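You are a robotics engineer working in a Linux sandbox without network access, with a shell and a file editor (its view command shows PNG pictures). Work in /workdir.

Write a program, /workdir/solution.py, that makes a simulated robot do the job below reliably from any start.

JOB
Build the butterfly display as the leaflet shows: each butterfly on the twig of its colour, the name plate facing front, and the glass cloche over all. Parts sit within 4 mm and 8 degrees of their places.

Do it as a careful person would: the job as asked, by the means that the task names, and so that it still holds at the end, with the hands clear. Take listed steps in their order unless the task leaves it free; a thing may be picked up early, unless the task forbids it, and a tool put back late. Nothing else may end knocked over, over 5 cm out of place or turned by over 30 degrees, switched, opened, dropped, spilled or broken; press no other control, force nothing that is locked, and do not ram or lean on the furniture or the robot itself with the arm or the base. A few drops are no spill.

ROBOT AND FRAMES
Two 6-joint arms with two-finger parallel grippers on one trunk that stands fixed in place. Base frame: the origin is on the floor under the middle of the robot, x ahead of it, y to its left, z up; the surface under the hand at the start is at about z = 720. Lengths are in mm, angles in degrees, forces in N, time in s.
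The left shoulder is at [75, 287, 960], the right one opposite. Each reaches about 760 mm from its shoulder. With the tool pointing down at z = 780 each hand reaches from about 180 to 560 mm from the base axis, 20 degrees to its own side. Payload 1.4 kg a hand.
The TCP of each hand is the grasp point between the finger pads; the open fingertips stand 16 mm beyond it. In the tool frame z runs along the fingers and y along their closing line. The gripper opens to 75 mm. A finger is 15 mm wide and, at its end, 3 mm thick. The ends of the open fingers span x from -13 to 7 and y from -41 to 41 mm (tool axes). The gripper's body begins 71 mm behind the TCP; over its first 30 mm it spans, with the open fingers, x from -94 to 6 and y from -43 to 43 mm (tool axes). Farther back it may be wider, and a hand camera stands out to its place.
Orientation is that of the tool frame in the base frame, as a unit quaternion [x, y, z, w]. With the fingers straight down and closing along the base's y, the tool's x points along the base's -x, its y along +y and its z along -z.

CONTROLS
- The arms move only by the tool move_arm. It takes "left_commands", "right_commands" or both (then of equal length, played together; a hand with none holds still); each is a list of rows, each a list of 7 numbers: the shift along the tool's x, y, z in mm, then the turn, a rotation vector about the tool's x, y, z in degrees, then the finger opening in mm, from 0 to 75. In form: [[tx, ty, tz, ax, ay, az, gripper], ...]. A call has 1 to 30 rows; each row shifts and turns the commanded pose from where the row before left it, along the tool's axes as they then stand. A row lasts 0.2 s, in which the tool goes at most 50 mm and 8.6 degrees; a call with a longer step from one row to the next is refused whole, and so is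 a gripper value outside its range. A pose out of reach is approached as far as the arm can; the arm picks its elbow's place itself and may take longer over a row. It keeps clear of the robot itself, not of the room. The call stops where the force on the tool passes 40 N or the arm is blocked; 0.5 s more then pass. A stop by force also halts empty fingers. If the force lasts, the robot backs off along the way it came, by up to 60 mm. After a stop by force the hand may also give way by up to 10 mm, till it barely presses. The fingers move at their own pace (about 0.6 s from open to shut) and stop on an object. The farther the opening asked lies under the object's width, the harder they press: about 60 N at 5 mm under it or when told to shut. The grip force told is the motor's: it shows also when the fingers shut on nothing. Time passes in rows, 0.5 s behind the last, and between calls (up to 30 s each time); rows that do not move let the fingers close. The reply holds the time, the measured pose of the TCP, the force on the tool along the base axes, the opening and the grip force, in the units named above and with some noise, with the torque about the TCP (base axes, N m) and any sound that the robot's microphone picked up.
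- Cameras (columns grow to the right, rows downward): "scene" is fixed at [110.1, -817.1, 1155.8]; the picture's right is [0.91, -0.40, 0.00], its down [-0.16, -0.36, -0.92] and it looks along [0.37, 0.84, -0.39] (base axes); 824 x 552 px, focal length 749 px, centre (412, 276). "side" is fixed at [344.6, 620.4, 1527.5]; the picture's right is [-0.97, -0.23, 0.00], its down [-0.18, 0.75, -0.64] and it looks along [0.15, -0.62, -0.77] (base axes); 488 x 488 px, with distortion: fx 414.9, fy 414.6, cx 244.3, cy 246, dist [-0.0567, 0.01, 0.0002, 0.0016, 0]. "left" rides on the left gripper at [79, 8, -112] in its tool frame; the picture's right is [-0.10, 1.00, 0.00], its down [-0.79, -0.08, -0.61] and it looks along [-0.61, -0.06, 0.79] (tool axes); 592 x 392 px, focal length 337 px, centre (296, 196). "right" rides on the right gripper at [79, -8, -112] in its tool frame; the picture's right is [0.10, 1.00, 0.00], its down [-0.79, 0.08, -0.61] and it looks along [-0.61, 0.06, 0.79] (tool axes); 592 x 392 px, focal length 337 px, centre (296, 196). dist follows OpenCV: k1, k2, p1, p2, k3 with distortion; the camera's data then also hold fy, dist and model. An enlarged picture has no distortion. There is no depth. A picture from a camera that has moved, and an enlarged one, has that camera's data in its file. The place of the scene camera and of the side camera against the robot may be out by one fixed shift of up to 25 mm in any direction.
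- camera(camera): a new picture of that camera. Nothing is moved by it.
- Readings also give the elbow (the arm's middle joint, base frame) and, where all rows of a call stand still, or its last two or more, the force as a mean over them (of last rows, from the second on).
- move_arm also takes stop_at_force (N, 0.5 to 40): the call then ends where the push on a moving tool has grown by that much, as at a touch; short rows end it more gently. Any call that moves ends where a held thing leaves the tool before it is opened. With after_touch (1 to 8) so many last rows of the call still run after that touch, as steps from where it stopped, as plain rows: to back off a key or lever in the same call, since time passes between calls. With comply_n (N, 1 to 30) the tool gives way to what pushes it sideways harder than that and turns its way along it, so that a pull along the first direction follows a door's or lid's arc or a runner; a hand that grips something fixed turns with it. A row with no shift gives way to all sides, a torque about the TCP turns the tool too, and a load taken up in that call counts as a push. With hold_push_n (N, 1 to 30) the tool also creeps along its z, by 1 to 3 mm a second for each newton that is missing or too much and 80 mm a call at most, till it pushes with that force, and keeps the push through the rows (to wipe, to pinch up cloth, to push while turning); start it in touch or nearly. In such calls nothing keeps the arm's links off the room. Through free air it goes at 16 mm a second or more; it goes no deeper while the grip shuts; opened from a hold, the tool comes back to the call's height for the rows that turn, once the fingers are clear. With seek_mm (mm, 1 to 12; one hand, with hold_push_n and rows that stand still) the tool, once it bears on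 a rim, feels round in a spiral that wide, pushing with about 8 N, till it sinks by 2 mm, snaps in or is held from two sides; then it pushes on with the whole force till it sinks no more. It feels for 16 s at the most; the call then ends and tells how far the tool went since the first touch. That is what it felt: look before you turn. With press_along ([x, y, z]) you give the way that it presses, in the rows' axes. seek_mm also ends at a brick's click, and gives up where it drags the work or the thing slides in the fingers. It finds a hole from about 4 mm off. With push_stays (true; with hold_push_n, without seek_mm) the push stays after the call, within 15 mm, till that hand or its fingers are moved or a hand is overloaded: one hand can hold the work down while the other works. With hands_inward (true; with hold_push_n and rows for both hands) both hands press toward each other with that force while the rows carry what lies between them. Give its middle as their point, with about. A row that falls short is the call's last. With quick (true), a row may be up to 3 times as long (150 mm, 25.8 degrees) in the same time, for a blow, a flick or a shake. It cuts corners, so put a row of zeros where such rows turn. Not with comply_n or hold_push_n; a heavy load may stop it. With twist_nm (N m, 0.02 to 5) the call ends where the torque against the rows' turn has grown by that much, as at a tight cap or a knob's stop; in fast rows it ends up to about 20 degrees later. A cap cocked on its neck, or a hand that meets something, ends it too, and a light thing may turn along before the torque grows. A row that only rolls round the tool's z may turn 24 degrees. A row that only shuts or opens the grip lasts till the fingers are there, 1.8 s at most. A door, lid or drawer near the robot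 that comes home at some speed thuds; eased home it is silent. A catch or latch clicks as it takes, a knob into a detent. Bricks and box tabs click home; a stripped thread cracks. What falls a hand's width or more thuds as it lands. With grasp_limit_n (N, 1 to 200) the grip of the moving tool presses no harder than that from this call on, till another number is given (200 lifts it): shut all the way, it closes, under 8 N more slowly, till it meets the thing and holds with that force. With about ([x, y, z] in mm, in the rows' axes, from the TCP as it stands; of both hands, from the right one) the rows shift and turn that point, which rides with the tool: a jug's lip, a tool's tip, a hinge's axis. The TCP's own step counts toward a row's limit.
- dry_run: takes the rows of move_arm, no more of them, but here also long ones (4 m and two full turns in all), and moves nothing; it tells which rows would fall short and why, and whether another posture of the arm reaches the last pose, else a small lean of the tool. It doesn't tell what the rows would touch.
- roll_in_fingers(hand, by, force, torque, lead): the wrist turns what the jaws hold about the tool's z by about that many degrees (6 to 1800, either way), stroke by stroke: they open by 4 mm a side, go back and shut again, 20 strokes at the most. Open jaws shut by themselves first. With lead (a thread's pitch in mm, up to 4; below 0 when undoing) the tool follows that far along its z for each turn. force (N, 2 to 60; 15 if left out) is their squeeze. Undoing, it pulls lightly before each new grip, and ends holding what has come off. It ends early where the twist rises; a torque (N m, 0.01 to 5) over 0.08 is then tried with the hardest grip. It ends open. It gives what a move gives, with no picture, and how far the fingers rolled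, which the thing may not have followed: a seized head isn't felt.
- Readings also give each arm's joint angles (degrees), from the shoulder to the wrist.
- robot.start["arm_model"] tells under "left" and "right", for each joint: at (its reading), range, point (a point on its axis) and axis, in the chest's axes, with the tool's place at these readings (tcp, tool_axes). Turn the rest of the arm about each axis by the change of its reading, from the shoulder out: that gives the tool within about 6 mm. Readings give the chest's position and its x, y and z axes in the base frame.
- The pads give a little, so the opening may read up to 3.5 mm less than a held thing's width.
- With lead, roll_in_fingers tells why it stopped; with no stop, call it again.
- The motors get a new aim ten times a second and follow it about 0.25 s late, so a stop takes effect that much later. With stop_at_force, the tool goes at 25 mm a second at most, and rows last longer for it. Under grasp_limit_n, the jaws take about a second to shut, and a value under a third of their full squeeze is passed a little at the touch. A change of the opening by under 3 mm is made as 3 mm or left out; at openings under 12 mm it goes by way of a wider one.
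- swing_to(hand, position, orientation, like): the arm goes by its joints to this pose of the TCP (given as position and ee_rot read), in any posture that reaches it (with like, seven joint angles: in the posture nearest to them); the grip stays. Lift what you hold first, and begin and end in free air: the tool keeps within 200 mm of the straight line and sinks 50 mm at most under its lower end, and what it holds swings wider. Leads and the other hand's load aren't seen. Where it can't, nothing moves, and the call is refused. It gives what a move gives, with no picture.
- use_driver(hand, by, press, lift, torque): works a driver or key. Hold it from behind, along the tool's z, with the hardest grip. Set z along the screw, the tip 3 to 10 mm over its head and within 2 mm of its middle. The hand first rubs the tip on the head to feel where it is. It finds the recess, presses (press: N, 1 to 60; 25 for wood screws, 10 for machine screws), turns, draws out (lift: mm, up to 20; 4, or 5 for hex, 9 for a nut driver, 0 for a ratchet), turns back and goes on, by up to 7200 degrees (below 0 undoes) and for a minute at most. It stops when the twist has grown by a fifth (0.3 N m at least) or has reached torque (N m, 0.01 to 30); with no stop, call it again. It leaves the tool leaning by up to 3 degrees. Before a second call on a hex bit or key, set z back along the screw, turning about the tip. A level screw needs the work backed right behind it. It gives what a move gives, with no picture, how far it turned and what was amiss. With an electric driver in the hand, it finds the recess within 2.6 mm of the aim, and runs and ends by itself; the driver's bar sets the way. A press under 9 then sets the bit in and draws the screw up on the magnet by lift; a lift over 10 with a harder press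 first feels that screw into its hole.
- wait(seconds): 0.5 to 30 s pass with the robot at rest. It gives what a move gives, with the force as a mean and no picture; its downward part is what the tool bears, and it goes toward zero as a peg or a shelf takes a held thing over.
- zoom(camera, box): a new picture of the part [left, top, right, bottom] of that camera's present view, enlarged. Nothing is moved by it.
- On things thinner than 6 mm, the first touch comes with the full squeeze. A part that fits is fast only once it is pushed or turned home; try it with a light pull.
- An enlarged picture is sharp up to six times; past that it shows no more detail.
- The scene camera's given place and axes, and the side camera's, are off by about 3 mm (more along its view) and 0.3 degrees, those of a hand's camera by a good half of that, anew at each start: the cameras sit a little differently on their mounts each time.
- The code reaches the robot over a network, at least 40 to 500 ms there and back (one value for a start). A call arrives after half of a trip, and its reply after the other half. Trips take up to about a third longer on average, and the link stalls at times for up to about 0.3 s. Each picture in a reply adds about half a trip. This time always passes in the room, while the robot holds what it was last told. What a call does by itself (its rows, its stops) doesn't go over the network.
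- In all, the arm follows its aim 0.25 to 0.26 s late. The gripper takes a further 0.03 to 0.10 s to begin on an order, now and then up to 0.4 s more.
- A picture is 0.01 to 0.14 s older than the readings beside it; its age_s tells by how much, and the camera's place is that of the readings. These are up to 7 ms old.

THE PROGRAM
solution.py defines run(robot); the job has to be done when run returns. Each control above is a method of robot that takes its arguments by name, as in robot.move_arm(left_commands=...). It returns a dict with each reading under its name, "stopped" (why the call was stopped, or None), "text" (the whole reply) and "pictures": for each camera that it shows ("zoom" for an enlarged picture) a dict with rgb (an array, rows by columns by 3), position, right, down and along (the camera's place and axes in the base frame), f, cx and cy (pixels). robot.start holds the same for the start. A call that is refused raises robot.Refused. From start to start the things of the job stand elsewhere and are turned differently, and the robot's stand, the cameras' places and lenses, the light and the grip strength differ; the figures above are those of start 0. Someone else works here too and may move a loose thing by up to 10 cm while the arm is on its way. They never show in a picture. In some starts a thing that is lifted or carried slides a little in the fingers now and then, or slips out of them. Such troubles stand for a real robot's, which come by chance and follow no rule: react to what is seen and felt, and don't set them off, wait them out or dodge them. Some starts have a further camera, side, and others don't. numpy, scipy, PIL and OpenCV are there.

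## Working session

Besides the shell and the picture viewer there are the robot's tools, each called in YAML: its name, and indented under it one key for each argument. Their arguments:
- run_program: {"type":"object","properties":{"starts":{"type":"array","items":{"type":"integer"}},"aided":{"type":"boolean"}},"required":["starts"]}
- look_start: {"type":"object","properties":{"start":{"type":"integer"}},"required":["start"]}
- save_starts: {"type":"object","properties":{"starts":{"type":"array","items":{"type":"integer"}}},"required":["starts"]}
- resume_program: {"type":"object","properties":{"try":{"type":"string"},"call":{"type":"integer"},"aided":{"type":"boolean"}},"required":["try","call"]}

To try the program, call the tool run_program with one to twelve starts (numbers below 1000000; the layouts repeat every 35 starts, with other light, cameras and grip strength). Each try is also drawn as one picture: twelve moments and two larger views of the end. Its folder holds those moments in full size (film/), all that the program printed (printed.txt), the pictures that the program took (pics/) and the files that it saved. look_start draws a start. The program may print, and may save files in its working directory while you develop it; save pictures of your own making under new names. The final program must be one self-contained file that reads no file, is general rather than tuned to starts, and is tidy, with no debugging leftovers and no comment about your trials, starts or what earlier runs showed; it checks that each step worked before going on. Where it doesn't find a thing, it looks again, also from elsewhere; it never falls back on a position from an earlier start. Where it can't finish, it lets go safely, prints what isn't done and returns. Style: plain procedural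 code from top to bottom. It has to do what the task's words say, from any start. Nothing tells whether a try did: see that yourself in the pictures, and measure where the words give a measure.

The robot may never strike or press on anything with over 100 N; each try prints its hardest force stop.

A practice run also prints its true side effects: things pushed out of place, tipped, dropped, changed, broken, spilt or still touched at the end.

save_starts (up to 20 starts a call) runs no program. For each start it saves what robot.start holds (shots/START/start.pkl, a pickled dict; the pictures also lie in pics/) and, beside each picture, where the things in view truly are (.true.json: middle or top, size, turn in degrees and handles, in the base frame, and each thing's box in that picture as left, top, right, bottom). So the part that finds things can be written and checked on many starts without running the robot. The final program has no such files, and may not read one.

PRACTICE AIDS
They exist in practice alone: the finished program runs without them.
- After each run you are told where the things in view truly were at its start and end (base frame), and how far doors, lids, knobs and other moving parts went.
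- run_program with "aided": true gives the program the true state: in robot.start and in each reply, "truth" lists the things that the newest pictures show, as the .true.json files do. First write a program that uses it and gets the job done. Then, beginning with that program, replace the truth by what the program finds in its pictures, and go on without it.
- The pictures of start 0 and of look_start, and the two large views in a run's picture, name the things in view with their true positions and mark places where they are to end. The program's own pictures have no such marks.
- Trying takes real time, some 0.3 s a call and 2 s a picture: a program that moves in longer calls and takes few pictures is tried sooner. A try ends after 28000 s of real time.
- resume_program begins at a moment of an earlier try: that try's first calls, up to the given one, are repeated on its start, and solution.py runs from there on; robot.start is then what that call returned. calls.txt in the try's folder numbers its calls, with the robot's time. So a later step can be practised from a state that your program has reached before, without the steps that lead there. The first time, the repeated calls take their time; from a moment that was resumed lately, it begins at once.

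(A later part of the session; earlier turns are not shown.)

```bash
cd /workdir && cat src/a_geometry.py src/b_shapes.py src/d_motion.py
```

```text
"""Builds the butterfly display: ornaments and name plate, lower branch, four
butterflies, upper branch, five butterflies, glass cloche.

Lengths are in mm and angles in degrees. Poses are 4x4 matrices in the table
frame: its origin is the middle of the moss as first seen, x points away from
the name plate's slot and z up.
"""
import itertools

import cv2
import numpy as np
from scipy.spatial import ConvexHull, cKDTree
from scipy.spatial.transform import Rotation

HANDS = ("left", "right")
OTHER = {"left": "right", "right": "left"}
UP = np.array([0.0, 0.0, 1.0])
MOSS_HEIGHT, TRAY, TABLE = 765.0, -36.0, -45.0


class Trouble(Exception):
    """A step did not work; the text says how."""


# ---------------------------------------------------------------- geometry

def turn(vector):
    return Rotation.from_rotvec(np.radians(vector)).as_matrix()


def turn_of(matrix):
    return np.degrees(Rotation.from_matrix(matrix[..., :3, :3]).as_rotvec())


def frame(rotation=np.eye(3), position=(0, 0, 0)):
    rotation, position = np.asarray(rotation), np.asarray(position)
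    shape = np.broadcast_shapes(rotation.shape[:-2], position.shape[:-1])
    pose = np.zeros(shape + (4, 4))
    pose[..., :3, :3], pose[..., :3, 3], pose[..., 3, 3] = rotation, position, 1
    return pose


def shift(*position):
    return frame(position=position if len(position) == 3 else position[0])


def spin(axis, angle):
    """Pose turned about coordinate axis 0, 1 or 2; angle may be an array."""
    angle = np.radians(angle)
    pose = np.tile(np.eye(4), np.shape(angle) + (1, 1))
    a, b = (axis + 1) % 3, (axis + 2) % 3
    pose[..., a, a] = pose[..., b, b] = np.cos(angle)
    pose[..., b, a] = np.sin(angle)
    pose[..., a, b] = -np.sin(angle)
    return pose


def twist(vector):
    return frame(turn(vector[3:6]), vector[:3])


def inv(pose):
    return np.linalg.inv(pose)


def apply(pose, points):
    return np.asarray(points, float) @ pose[:3, :3].T + pose[:3, 3]


def norm(vectors):
    return np.sqrt(np.einsum("...i,...i", vectors, vectors))


def unit(vectors):
    return vectors / np.maximum(norm(vectors), 1e-9)[..., None]


def tilt_of(pose):
    return np.degrees(np.arccos(np.clip(pose[..., 2, 2], -1, 1)))


def heading(vector):
    return np.degrees(np.arctan2(vector[1], vector[0]))


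def wrap(angle):
    return (angle + 180) % 360 - 180


def swing(start, end):
    """The least rotation that takes one direction to another."""
    axis = np.cross(start, end) + [1e-9, 0, 0]
    angle = np.degrees(np.arctan2(norm(axis), np.sum(start * end, axis=-1)))
    return turn(unit(axis) * angle[..., None])


def between(start, end, share):
    rotation = start[:3, :3] @ turn(turn_of(inv(start) @ end) * share)
    return frame(rotation, start[:3, 3] + share * (end[:3, 3] - start[:3, 3]))


def pointing(yaw, pitch=0.0, roll=0.0):
    """Tool axes with the fingers down, then pitched toward the heading yaw."""
    return spin(2, yaw) @ spin(1, -np.asarray(pitch)) @ spin(0, roll) @ spin(1, 180)


def least_squares(residuals, start, rounds, soft):
    """Gauss-Newton fit that discounts residuals beyond soft after two rounds."""
    values = np.array(start, float)
    for index in range(rounds):
        now = residuals(values)
        slopes = np.array([(residuals(values + step) - now) * 1e3
                           for step in np.eye(len(values)) * 1e-3])
        weights = 1 / (1 + (now / soft) ** 2 * (index > 1))
        values -= np.linalg.solve(slopes * weights @ slopes.T, slopes @ (weights * now))
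    return values


# -------------------------------------------------------------- kinematics

SHOULDER = {"left": (60, 300, 960.1), "right": (60, -300, 960.1)}
WRIST_TO_TOOL = shift(166.3, 0, -44) @ spin(1, 90)
JOINT_LOW = np.array([-110, -88, 2, -88, -88, -118])
JOINT_HIGH = np.array([110, 118, 175, 88, 88, 118])
LINK_MASSES = ((1, 1.5, (0, 0, 132)), (2, 1.0, (122, 0, 30)), (3, 0.45, (74, 0, 40)),
               (4, 0.4, (35, 0, 0)), (6, 0.6, (-40, 0, -90)))
JOINT_FLEX = np.array([0, 0.04, 0.02, 0.36, 0.7, 0])
JOINT_PLAY = np.array([0, 0.1, 0, 0.08, 0.08, 0.04])
FIRST_JOINT_PLAY = 0.1
MOTOR_GIVE = np.array([0, 0.72, 0.72, 5.7, 5.7, 0])
# how far friction holds each motor back, and how fast that builds up when the joint turns round
FRICTION_LAG = np.array([0.1, 0.32, 0.14, 0.1, 0.15, 0.1])
FRICTION_RATE = np.array([0.8, 3.5, 1.2, 0.8, 1.1, 1.1])


def links(hand, joints):
    """Frames of the six links and of the tool, in the robot's frame."""
    q = np.moveaxis(np.asarray(joints, float), -1, 0)
    steps = [shift(SHOULDER[hand]) @ spin(2, q[0]), shift(20, 0, 0) @ spin(1, q[1]),
             shift(0, 0, 264) @ spin(1, q[2] - 90), shift(245, 0, 60) @ spin(1, q[3]),
             shift(74, 0, 0) @ spin(2, q[4]), spin(0, q[5]), WRIST_TO_TOOL]
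    return list(itertools.accumulate(steps, np.matmul))


def joints_for(hand, poses):
    """Elbow-up joint angles for tool poses in the robot's frame; NaN beyond reach."""
    wrist = poses @ inv(WRIST_TO_TOOL)
    x, y, z = np.moveaxis(wrist[..., :3, 3] - SHOULDER[hand], -1, 0)
    first = np.degrees(np.arctan2(y, x))
    local = spin(2, -first) @ wrist
    fifth = np.degrees(np.arcsin(np.clip(local[..., 1, 0], -1, 1)))
    sixth = np.degrees(np.arctan2(-local[..., 1, 2], local[..., 1, 1]))
    dip = np.arctan2(-local[..., 2, 0], local[..., 0, 0])
    dip = np.where(dip < -np.pi / 2, dip + 2 * np.pi, dip)
    out, up = np.hypot(x, y) - 20 - 74 * np.cos(dip), z + 74 * np.sin(dip)
    span, forearm = np.hypot(out, up), np.hypot(245, 60)
    with np.errstate(invalid="ignore"):
        at_shoulder = np.arccos((264 ** 2 + span ** 2 - forearm ** 2) / (2 * 264 * span))
        at_elbow = np.arccos((264 ** 2 + forearm ** 2 - span ** 2) / (2 * 264 * forearm))
    second = np.degrees(np.arctan2(out, up) - at_shoulder)
    third = 180 - np.degrees(at_elbow - np.arctan2(60, 245))
    fourth = np.degrees(dip) - second - third + 90
    return np.stack([first, second, third, fourth, fifth, sixth], axis=-1)


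def joint_room(joints):
    """Degrees to the nearest joint limit; the elbow ends where the arm is straight."""
    room = np.minimum(joints - JOINT_LOW, JOINT_HIGH - joints).min(axis=-1)
    return np.nan_to_num(np.minimum(room, (joints[..., 2] - 24) / 3), nan=-99)


def torques_of(hand, joints, masses):
    """The torques in N m that (link, kg, place) masses put on the joints."""
    frames = links(hand, joints)
    torques = np.zeros(np.shape(joints))
    for link, mass, middle in masses:
        place = frames[link] @ np.r_[middle, 1]
        for joint, axis in enumerate((2, 1, 1, 1, 2, 0)[:link + 1]):
            arm, way = place - frames[joint][..., 3], frames[joint][..., axis]
            lever = arm[..., 0] * way[..., 1] - arm[..., 1] * way[..., 0]
            torques[..., joint] += lever * mass * 0.00981
    return torques


def sag(hand, joints, load):
    """How far the links hang below the motors' angles under their weight and a load (kg)."""
    torques = torques_of(hand, joints, LINK_MASSES + ((6, load, (0, 0, 0)),))
    return JOINT_FLEX * torques + JOINT_PLAY * np.tanh(torques / 0.05)


def give(arm, joints):
    """How far the soft motors yield to the arm's load."""
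    return MOTOR_GIVE * torques_of(arm["hand"], joints, [(6, arm["load"], (0, 0, 9))])


def true_tool(arm, joints):
    """Where the tool truly is in the table frame at these motor angles."""
    bent = joints + arm["offsets"] + sag(arm["hand"], joints, arm["load"])
    bent[..., 0] += arm["play"]
    return arm["mount"] @ links(arm["hand"], bent)[-1]


def rough_joints(arm, poses):
    return joints_for(arm["hand"], inv(arm["mount"]) @ poses) - arm["offsets"]


def motor_joints(arm, pose):
    """The motor angles that bring the tool to this pose of the table frame."""
    joints = rough_joints(arm, pose)
    joints[0] -= arm["play"]
    return joints - sag(arm["hand"], joints, arm["load"])


# ------------------------------------------------------------------ shapes

def thinned(points, spacing):
    """Indices of about one point for each cube of that size."""
    return np.unique(np.round(points[:, :3] / spacing), axis=0, return_index=True)[1]


def solid(points, colour=None, spacing=2.0, rough=0.0):
    """A convex piece with its planes and with samples of its edges and its skin.

    rough tells by how many mm the real outline may differ from the piece's.
    """
    hull = ConvexHull(points)
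    edges, skin = [], []
    for face, corners in enumerate(hull.simplices):
        normal, (a, b, c) = hull.equations[face, :3], hull.points[corners]
        count = int(max(norm(b - a), norm(c - a)) / spacing * 1.5) + 2
        u, v = np.array(np.triu_indices(count + 1)) / count
        spots = a + np.outer(u, b - a) + np.outer(1 - v, c - a)
        skin.append(np.c_[spots, np.tile(normal, (len(spots), 1))])
        for corner, other in enumerate(hull.neighbors[face]):
            beside = hull.equations[other, :3]
            if other > face and normal @ beside < 0.9999:
                start, end = hull.points[np.delete(corners, corner)]
                count = int(norm(end - start) / spacing) + 1
                edges += [np.r_[start + (end - start) * share, unit(end - start), normal, beside]
                          for share in (np.arange(count) + 0.5) / count]
    skin, corners = np.concatenate(skin), hull.points[hull.vertices]
    middle = (corners.min(axis=0) + corners.max(axis=0)) / 2
    return dict(planes=np.unique(hull.equations.round(4), axis=0), corners=corners,
                middle=np.r_[middle, 1], size=norm(corners - middle).max(), colour=colour, rough=rough,
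                edges=np.array(edges), skin=skin[thinned(skin, spacing)])


def ring(radius, height, at=(0, 0), sides=24):
    angles = np.arange(sides) * 2 * np.pi / sides
    return np.c_[at[0] + radius * np.cos(angles), at[1] + radius * np.sin(angles),
                 np.full(sides, height)]


def lathe(profile, colour=None, at=(0, 0), sides=24, spacing=2.0, rough=0.0):
    """A round piece from (radius, height) pairs."""
    return solid(np.concatenate([ring(*step, at, sides) for step in profile]), colour, spacing, rough)


def disc(radius, height, colour, at=(0, 0)):
    return lathe([(radius, height - 0.03), (radius, height + 0.03)], colour, at)


def box(xs, ys, zs, colour=None, spacing=2.0):
    return solid(list(itertools.product(xs, ys, zs)), colour, spacing)


def slot(x, y, z, half_x, half_y):
    return box((x - half_x, x + half_x), (y - half_y, y + half_y), (z - 0.03, z + 0.03), "hole")


def prism(outline, heights, colour):
    return solid([(*corner, height) for corner in outline for height in heights], colour)


def depth_in(piece, points):
    """How far points lie inside a piece; below zero they lie outside."""
    return -(points @ piece["planes"][:, :3].T + piece["planes"][:, 3]).max(axis=1)


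def shape(pieces):
    """Joins pieces and keeps the samples that no other piece covers."""
    joined = dict(pieces=pieces)
    for kind, cover in (("edges", 0.1), ("skin", 0.01)):
        samples = np.concatenate([piece[kind] for piece in pieces])
        owner = np.repeat(np.arange(len(pieces)), [len(piece[kind]) for piece in pieces])
        bare = np.max([depth_in(piece, samples[:, :3]) for piece in pieces], axis=0) < cover
        joined[kind], joined[kind + "_owner"] = samples[bare], owner[bare]
    joined["colours"] = np.array([piece["colour"] or "" for piece in pieces])
    joined["rough"] = np.array([piece["rough"] if piece["colour"] else np.inf for piece in pieces])
    corners = np.concatenate([piece["corners"] for piece in pieces])
    joined["middle"] = (corners.min(axis=0) + corners.max(axis=0)) / 2
    joined["radius"] = norm(corners - joined["middle"]).max()
    joined["hull"] = solid(corners[thinned(corners, 3)], spacing=50)
    joined["cloud"] = joined["skin"][thinned(joined["skin"], 2.5 + joined["radius"] / 150), :3]
    return joined


def key_outline(half):
    """The branches' pegs and sockets: a square with two corners cut off."""
    return np.array([(1, 1), (1, -1), (-0.29, -1), (-1, -0.29), (-1, 0.29), (-0.29, 1)]) * half


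def polar(radius, angle):
    return radius * np.array([np.cos(np.radians(angle)), np.sin(np.radians(angle))])


LOWER_SLEEVES = {"green": (48, -32, 46.8), "white": (48, 32, 46.8),
                 "orange": (52, -90, 46.8), "blue": (52, 90, 46.8)}
UPPER_SLEEVES = {"purple": (0, 0, 70), "teal": (40, -58, 50.4), "pink": (40, 58, 50.4),
                 "red": (40, -132, 50.4), "yellow": (40, 132, 50.4)}
RINGS = {"fir cone": (-34, -43), "toadstool": (-34, 43), "snail": (-34, 0)}
SLOT_X, TRUNK_X = -59.55, 4.0


def branch_shape(trunk, sleeves):
    pieces = trunk + [prism(key_outline(6.5), (0, 12.5), "wood")]
    for colour, (radius, angle, top) in sleeves.items():
        at = polar(radius, angle)
        pieces += [lathe([(6.1, top - 12), (6.1, top)], colour, at),
                   disc(2.4, top, "hole", at),
                   lathe([(5.9, top - 15.5), (5.9, top - 12)], None, at, 12)]
        if radius:
            joints = [apply(spin(2, angle) @ shift(out, 0, height) @ spin(1, 70), ring(size, 0, sides=10))
                      for out, height, size in ((8, top - 26, 5.3), (radius / 2 + 3, top - 21.5, 4.5),
                                                (radius, top - 13, 3.4))]
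            pieces += [solid(np.r_[joints[0], joints[1]], "twig", 3, 0.8),
                       solid(np.r_[joints[1], joints[2]], "twig", 3, 0.8)]
    return shape(pieces)


def butterfly_shape(colour):
    fore = [(1, 39.4), (1, 41.5), (12.1, 57.2), (15.5, 56.7), (18.7, 55), (21, 52.2), (22.2, 48.5),
            (21.8, 45), (20.3, 41.8), (17.8, 39.3)]
    hind = [(1, 41), (2.6, 28.5), (6.5, 27.4), (10.3, 28.3), (13.3, 30.5), (15.2, 33.7), (15.4, 37),
            (14.3, 41)]
    patch = [(2, 36), (4, 30.5), (9, 31), (16.5, 43), (17, 49), (11, 52.5), (2, 41.5)]
    pieces = [lathe([(6, 12), (6, 21.5), (2.7, 25.5)], "brown"),
              lathe([(1.3, 0), (2, 3), (2, 12.5)], "pin", sides=12, spacing=1),
              lathe([(0.9, 25), (1.7, 43), (1.1, 48.3)], "black", sides=8, rough=0.2)]
    for side in (-1, 1):
        for corners, half, shade, rough in ((fore, 0.35, "wing", 0.4), (hind, 0.2, "wing", 0.4),
                                            (patch, 0.4, colour, np.inf)):
            corners = [(x, side * y, z) for y, z in corners for x in (-half, half)]
            pieces.append(solid(corners, shade, rough=rough))
    return shape(pieces)


def ornament_shape(*pieces):
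    return shape([*pieces, lathe([(1.6, 0), (3, 3.5), (3, 9.5)], "wood", sides=16, spacing=1)])


def base_shape():
    pieces = [lathe([(73.1, 0), (76, -12)], "moss", sides=90, spacing=6),
              lathe([(100, TRAY), (100, -20), (93, -4)], "mahogany", sides=36, spacing=4, rough=np.inf),
              slot(SLOT_X, 0, 0, 3, 28.5), slot(TRUNK_X, 0, 0, 6.9, 6.9)]
    for at, colour in zip(RINGS.values(), ("brown", "red", "yellow")):
        pieces += [disc(6.16, 0.15, colour, at), disc(3.27, 0.18, "hole", at)]
< truncated lines 358-364 >
... + 20), -20) for x, y in STANDS.values()]
    blocks += [((-151, -129), (-36, 36), -24), ((-111, -89), (265, 415), -22)]
    holes = [disc(2.4, -20, "hole", at) for at in RACK_HOLES] + [slot(-140, 0, -24, 3, 28.5)]
    holes += [slot(x, y, -20, 6.9, 6.9) for x, y in STANDS.values()]
    return shape([box(xs, ys, (TRAY, top), "wood", 3) for xs, ys, top in blocks] + holes)


RACKS = ((55, -215), (-20, -260), (-95, -305))
RACK_HOLES = [(x, y + step) for x, y in RACKS for step in (-75, 0, 75)]
STANDS = {"lower branch": (-85, 190), "upper branch": (75, 180)}
SHAPES = {
    "base": base_shape(),
    "tray": tray_shape(),
    "fir cone": ornament_shape(lathe([(4, 9.3), (8.2, 12.3), (10.3, 17), (10.7, 22), (9.9, 28), (6.9, 36.5),
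                                      (2.6, 43)], "scales", rough=1.0)),
    "toadstool": ornament_shape(lathe([(12.5, 30), (12.3, 33), (9.8, 37), (5, 40), (1, 41)], "red"),
                                lathe([(6.8, 8), (5.4, 30.5)], "stem")),
    "snail": ornament_shape(lathe([(5.5, 13.5), (8.4, 16), (9.2, 19), (8.2, 22), (1.2, 31)], "shell",
                                  rough=1.2),
                            lathe([(6, 8), (6, 12.5)], "olive")),
    "name plate": shape([box((-2.5, 2.5), (-28, 28), (0, 29), "black"),
                         box((-2.53, -2.47), (-25, 25), (10, 27), "gold")]),
    "lower branch": branch_shape([lathe([(14.3, 12), (13.8, 38), (12.8, 64)], "bark", spacing=3, rough=0.3),
                                  disc(12.7, 64, "wood"),
                                  prism(key_outline(6.9), (64, 64.06), "hole")], LOWER_SLEEVES),
    "upper branch": branch_shape([lathe([(12.8, 12), (10.8, 33), (8.3, 54.5)], "bark", spacing=3, rough=0.4)],
                                 UPPER_SLEEVES),
    "cloche": shape([lathe([(7, 190), (13, 195), (13, 207), (6, 212.5)], "knob", rough=0.4),
                     lathe([(81.75, 0.47), (81.75, 0.53)], "rim", sides=90, spacing=4),
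                     lathe([(83, 1), (83, 128), (77, 149), (59, 167), (32, 179), (5, 183)], None,
                           sides=36, spacing=5)]),
    **{colour + " butterfly": butterfly_shape(colour) for colour in (*LOWER_SLEEVES, *UPPER_SLEEVES)},
}


def finger_pieces(side):
    """One finger with its slide, shut, in the tool's frame."""
    cuts = [(16, -6, 3), (0, -22, 8), (-30, -50, 21), (-57, -96, 28), (-85, -96, 28)]
    return [solid([(x, side * y, z) for z, back, thick in cuts[first:last]
                   for x in (back, 6.5) for y in (0, thick)], spacing=8)
            for first, last in ((0, 2), (1, 3), (2, 4), (3, 5))]


FINGERS = {side: finger_pieces(side) for side in (-1, 1)}
PALM = [box((-96, 7), (-45, 45), (-100, -68), spacing=12),
        lathe([(30, -85), (30, -195)], at=(-43, 0), sides=10, spacing=12),
        box((62, 104), (-28, 28), (-143, -96), spacing=12),
        box((-20, 70), (-14, 14), (-133, -107), spacing=12)]
ARM_PIECES = {2: box((-35, 280), (-38, 38), (-20, 95), spacing=16),
              3: box((-35, 110), (-38, 38), (-35, 75), spacing=16)}


def hand_pieces(opening):
    """The gripper's pieces, each with its place in the tool's frame."""
    fingers = [(piece, shift(0, side * opening / 2, 0)) for side in FINGERS for piece in FINGERS[side]]
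    return fingers + [(piece, np.eye(4)) for piece in PALM]


def arm_pieces(arm, joints, opening):
    """The pieces of a whole arm, each with its place in the table frame."""
    frames = links(arm["hand"], joints + arm["offsets"])
    tool = true_tool(arm, joints)
    return ([(piece, tool @ place) for piece, place in hand_pieces(opening)]
            + [(piece, arm["mount"] @ frames[link]) for link, piece in ARM_PIECES.items()])


def placed_pieces(name, pose):
    """The pieces of a thing that hide what is behind them."""
    return [(piece, pose) for piece in SHAPES[name]["pieces"] if name != "cloche"]


# ------------------------------------------------------------------ motion

REST = np.array([0.0, -8.0, 78.0, 70.0, 0.0, 0.0])
OPEN, ARMS_APART = 75.0, 30.0


def reading_of(reply, hand):
    return frame(Rotation.from_quat(reply[hand + "_ee_rot"]).as_matrix(), reply[hand + "_position"])


def camera_of(shot):
    return frame(np.array([shot["right"], shot["down"], shot["along"]]).T, shot["position"])


def new_arm(start, hand):
    reading, shot = reading_of(start, hand), start["pictures"][hand]
    lens = inv(reading) @ camera_of(shot)
    return dict(hand=hand, command=reading, joints=joints_for(hand, reading), play=0.0,
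                offsets=np.zeros(6), mount=shift(0, 0, -MOSS_HEIGHT), lens=lens, camera=lens,
                f=shot["f"], centre=np.array([shot["cx"], shot["cy"]]), balance=np.ones(3),
                size=np.array(shot["rgb"].shape[1::-1]), opening=OPEN, width=start[hand + "_width"],
                holds=None, held=None, drift=np.zeros(3), gripped=0.0, load=0.0,
                friction=np.zeros(6), aim=joints_for(hand, reading), watched=np.zeros(3))


def other_arm(cell, arm):
    return cell["arms"][OTHER[arm["hand"]]]


def tool_of(arm):
    return true_tool(arm, arm["joints"])


def held_pose(arm):
    return tool_of(arm) @ arm["held"]


def command_for(arm, joints):
    """The pose to command so that the motors come to these angles against friction and load."""
    return links(arm["hand"], joints + arm["friction"] - give(arm, joints))[-1]


def set_aim(arm, joints):
    """Notes the angles that the motors are sent to, and to which side friction then holds them back."""
    friction = arm["friction"] + FRICTION_RATE * (joints - arm["aim"])
    arm.update(aim=joints, friction=np.clip(friction, -FRICTION_LAG, FRICTION_LAG))


def send(cell, arm, poses, speed=1.0, **options):
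    """Commands a run of poses in the robot's frame; tells whether the call was stopped."""
    rows = []
    for pose in poses:
        step = inv(arm["command"]) @ pose
        count = int(max(norm(step[:3, 3]) / 48, norm(turn_of(step)) / 8.3) / speed) + 1
        for index in range(count):
            row = inv(between(np.eye(4), step, index / count)) @ between(np.eye(4), step, (index + 1) / count)
            rows.append([*map(float, row[:3, 3]), *map(float, turn_of(row)), float(arm["opening"])])
        arm["command"] = pose
    fell_short = False
    for first in range(0, len(rows), 30):
        reply = cell["robot"].move_arm(**{arm["hand"] + "_commands": rows[first:first + 30]}, **options)
        for hand, each in cell["arms"].items():
            joints = joints_for(hand, reading_of(reply, hand))
            play = np.clip(each["play"] + each["joints"][0] - joints[0], -FIRST_JOINT_PLAY, FIRST_JOINT_PLAY)
            each.update(joints=joints, play=play, width=reply[hand + "_width"])
        fell_short = fell_short or "out of reach" in reply["text"]
        if reply["stopped"]:
            break
    lag = inv(command_for(arm, arm["joints"])) @ arm["command"]
    if reply["stopped"] or (fell_short and (norm(lag[:3, 3]) > 10 or norm(turn_of(lag)) > 2)):
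        arm.update(command=command_for(arm, arm["joints"]), aim=arm["joints"])
    return bool(reply["stopped"])


def set_fingers(cell, arm, opening, **options):
    arm["opening"] = opening
    send(cell, arm, [arm["command"]] * 2, **options)


def drive(cell, arm, joints, speed):
    """Sends the motors straight to these angles."""
    if not joint_room(joints) > -3:
        raise Trouble("a pose is out of the %s arm's reach" % arm["hand"])
    set_aim(arm, joints)
    send(cell, arm, [command_for(arm, joints)], speed)


def nudge(cell, arm, pose, share=1.0, speed=0.3):
    """Moves straight by a share of the way from where the tool is to a pose."""
    drive(cell, arm, arm["aim"] + share * (motor_joints(arm, pose) - arm["joints"]), speed)


def miss_of(arm, pose):
    """The way that the tool, or the foot of a part that it holds, has to go to a pose, and the angle."""
    tool, foot = tool_of(arm), arm["held"][:3, 3] if arm["holds"] else np.zeros(3)
    return apply(pose, foot) - apply(tool, foot), norm(turn_of(inv(tool) @ pose))


def approach(cell, arm, pose, share=1.0, speed=0.17):
    """Nudges the tool toward a pose; a turn too small for the wrist to make is left out."""
    way, angle = miss_of(arm, pose)
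    nudge(cell, arm, pose if angle > 0.8 else shift(way) @ tool_of(arm), share, speed)


def settle(cell, arm, pose, within=0.8, tries=5):
    """Nudges the tool until the readings put it at a pose."""
    for index in range(tries):
        way, angle = miss_of(arm, pose)
        if norm(way) < within and angle < within + 0.5:
            break
        approach(cell, arm, pose, 1.0 if index == 0 else 0.8)


def sheet(corner, across, up, spacing=14):
    """Points over a parallelogram."""
    u, v = (np.linspace(0, 1, int(norm(np.array(side)) / spacing) + 2) for side in (across, up))
    return (np.array(corner) + u[:, None, None] * np.array(across) + v[:, None] * np.array(up)).reshape(-1, 3)


BEAM = np.r_[sheet((160, -485, 825), (0, 970, 0), (0, 0, 70)), sheet((100, -485, 895), (0, 970, 0), (60, 0, 0))]
LEAFLET = sheet((172, -200, TABLE), (0, 800, 0), (120, 0, 280), 20)


def obstacles(cell, arm, without=(), other_at=None):
    """Points on all that this arm must not touch, highest first; each with a margin.

    The other arm counts as standing at the joint angles other_at, if they are given.
    """
    groups = [(apply(arm["mount"], BEAM), 12), (LEAFLET, 8)]
    for name, pose in cell["poses"].items():
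        if name not in without:
            groups.append((apply(pose, SHAPES[name]["cloud"]), 4 if name == "cloche" else 0))
    if "cloche" not in cell["poses"] and not any(each["holds"] == "cloche" for each in cell["arms"].values()):
        groups.append((sheet((-60, 180, 178), (230, 0, 0), (0, 340, 0)), 4))
    if other_at is not None:
        groups += [(apply(pose, piece["skin"][:, :3]), ARMS_APART)
                   for piece, pose in carried_pieces(other_arm(cell, arm), other_at)]
    cloud = np.concatenate([np.c_[points, np.full(len(points), margin)] for points, margin in groups])
    return cloud[np.argsort(-cloud[:, 2])].T.copy()


def carried_pieces(arm, joints):
    pieces = arm_pieces(arm, joints, max(arm["width"], arm["opening"]))
    if arm["holds"]:
        pieces.append((SHAPES[arm["holds"]]["hull"], true_tool(arm, joints) @ arm["held"]))
    return pieces


def floor_under(points):
    on_tray = (np.abs(points[..., 0] + 16) < 152) & (np.abs(points[..., 1] - 3) < 439)
    return np.where(on_tray, TRAY - 0.5, TABLE)


def clearance(pieces, cloud, enough, floor=True):
    """The least gap between (piece, pose) pairs and a cloud or the floor, up to enough."""
    least = enough
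    for piece, pose in pieces:
        corners = apply(pose, piece["corners"])
        low, high = corners.min(axis=0) - enough - ARMS_APART, corners.max(axis=0) + enough + ARMS_APART
        if floor:
            least = min(least, (corners[:, 2] - floor_under(corners)).min())
        near = cloud[:, np.searchsorted(-cloud[2], -high[2]):np.searchsorted(-cloud[2], -low[2])]
        near = near[:, (near[0] > low[0]) & (near[0] < high[0]) & (near[1] > low[1]) & (near[1] < high[1])]
        if near.size:
            local = (near[:3].T - pose[:3, 3]) @ pose[:3, :3]
            least = min(least, -(depth_in(piece, local) + near[3]).max())
    return least


def leg(arm, start, end, spacing):
    """Joint angles from start to end, so that no part of the hand moves farther between two."""
    count = int(np.abs(end - start) @ (8, 7, 6, 4, 3, 2) / spacing) + 2
    return np.linspace(start, end, count)


def route(arm, goal, cloud):
    """Corners of a way in joint angles that stays clear, lifted as far as it has to be."""
    start = arm["joints"]
    gaps = [clearance(carried_pieces(arm, joints), cloud, 14) - 1 for joints in (start, goal)]

    def is_clear(corners):
        for begin, end in zip(corners, corners[1:]):
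            for joints in leg(arm, begin, end, 14):
                ramps = [gap + 0.02 * (np.abs(joints - near) @ (8, 7, 6, 4, 3, 2))
                         for gap, near in zip(gaps, (start, goal))]
                if joint_room(joints) < -2 or clearance(carried_pieces(arm, joints), cloud, 14) < min(13, *ramps):
                    return False
        return True

    def lifted(joints, lift):
        return np.clip(joints + lift * np.array([0, -1, 0, 0.3, 0, 0]), JOINT_LOW + 1, JOINT_HIGH - 1)

    lifts = sorted(itertools.product((0, 6, 12, 20, 30), repeat=2), key=sum)
    ways = [[lifted(start, first), lifted(goal, last)] for first, last in lifts]
    ways += [[first, REST, last] for first, last in ways]
    ways += [[first, (first + last) / 2 + RANDOM.normal(size=6) * 18, last] for first, last in ways[:25] * 6]
    for way in ways:
        corners = [start] + [joints for joints in way if np.abs(joints - start).max() > 0
                             and np.abs(joints - goal).max() > 0] + [goal]
        if is_clear(corners):
            return corners
    return None


def stand_back(cell, arm):
    """Takes an empty hand to its resting place, if there is a way."""
    if not arm["holds"] and np.abs(arm["joints"] - REST).max() > 5:
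        corners = route(arm, REST, obstacles(cell, arm, other_at=other_arm(cell, arm)["joints"]))
        if corners is not None:
            follow(cell, arm, corners)


def try_travel(cell, arm, goal):
    """Takes the arm to these joint angles, if there is a way; the other arm makes room."""
    if joint_room(goal) < -2:
        return False
    other = other_arm(cell, arm)
    cloud = obstacles(cell, arm, other_at=other["joints"])
    crowded = clearance(carried_pieces(arm, goal), cloud[:, cloud[3] == ARMS_APART], 30, False) < 30
    corners = None if crowded and not other["holds"] else route(arm, goal, cloud)
    if corners is None and not other["holds"]:
        stand_back(cell, other)
        corners = route(arm, goal, obstacles(cell, arm, other_at=other["joints"]))
    if corners is not None:
        follow(cell, arm, corners)
    return corners is not None


def travel(cell, arm, goal):
    if not try_travel(cell, arm, goal):
        raise Trouble("there is no clear way for the %s arm" % arm["hand"])


def follow(cell, arm, corners):
    poses, speed = [], 0.5 if arm["load"] else 0.95
    for begin, end in zip(corners, corners[1:]):
        fine = links(arm["hand"], np.linspace(begin, end, 40))[-1]
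        steps = inv(fine[:-1]) @ fine[1:]
        rows = np.cumsum(np.r_[0, np.maximum(norm(steps[:, :3, 3]) / 48, norm(turn_of(steps)) / 8.3)]) / speed
        count = int(rows[-1] * 1.03) + 1
        marks = np.r_[0.4, np.arange(1, count + 1) - 0.4, count, count] / count
        shares = np.interp(np.sort(marks) * rows[-1], rows, np.linspace(0, 1, 40))
        set_aim(arm, end)
        poses += list(command_for(arm, begin + shares[:, None] * (end - begin)))
    if send(cell, arm, poses[:-1]):
        raise Trouble("the %s arm was stopped on its way" % arm["hand"])
```

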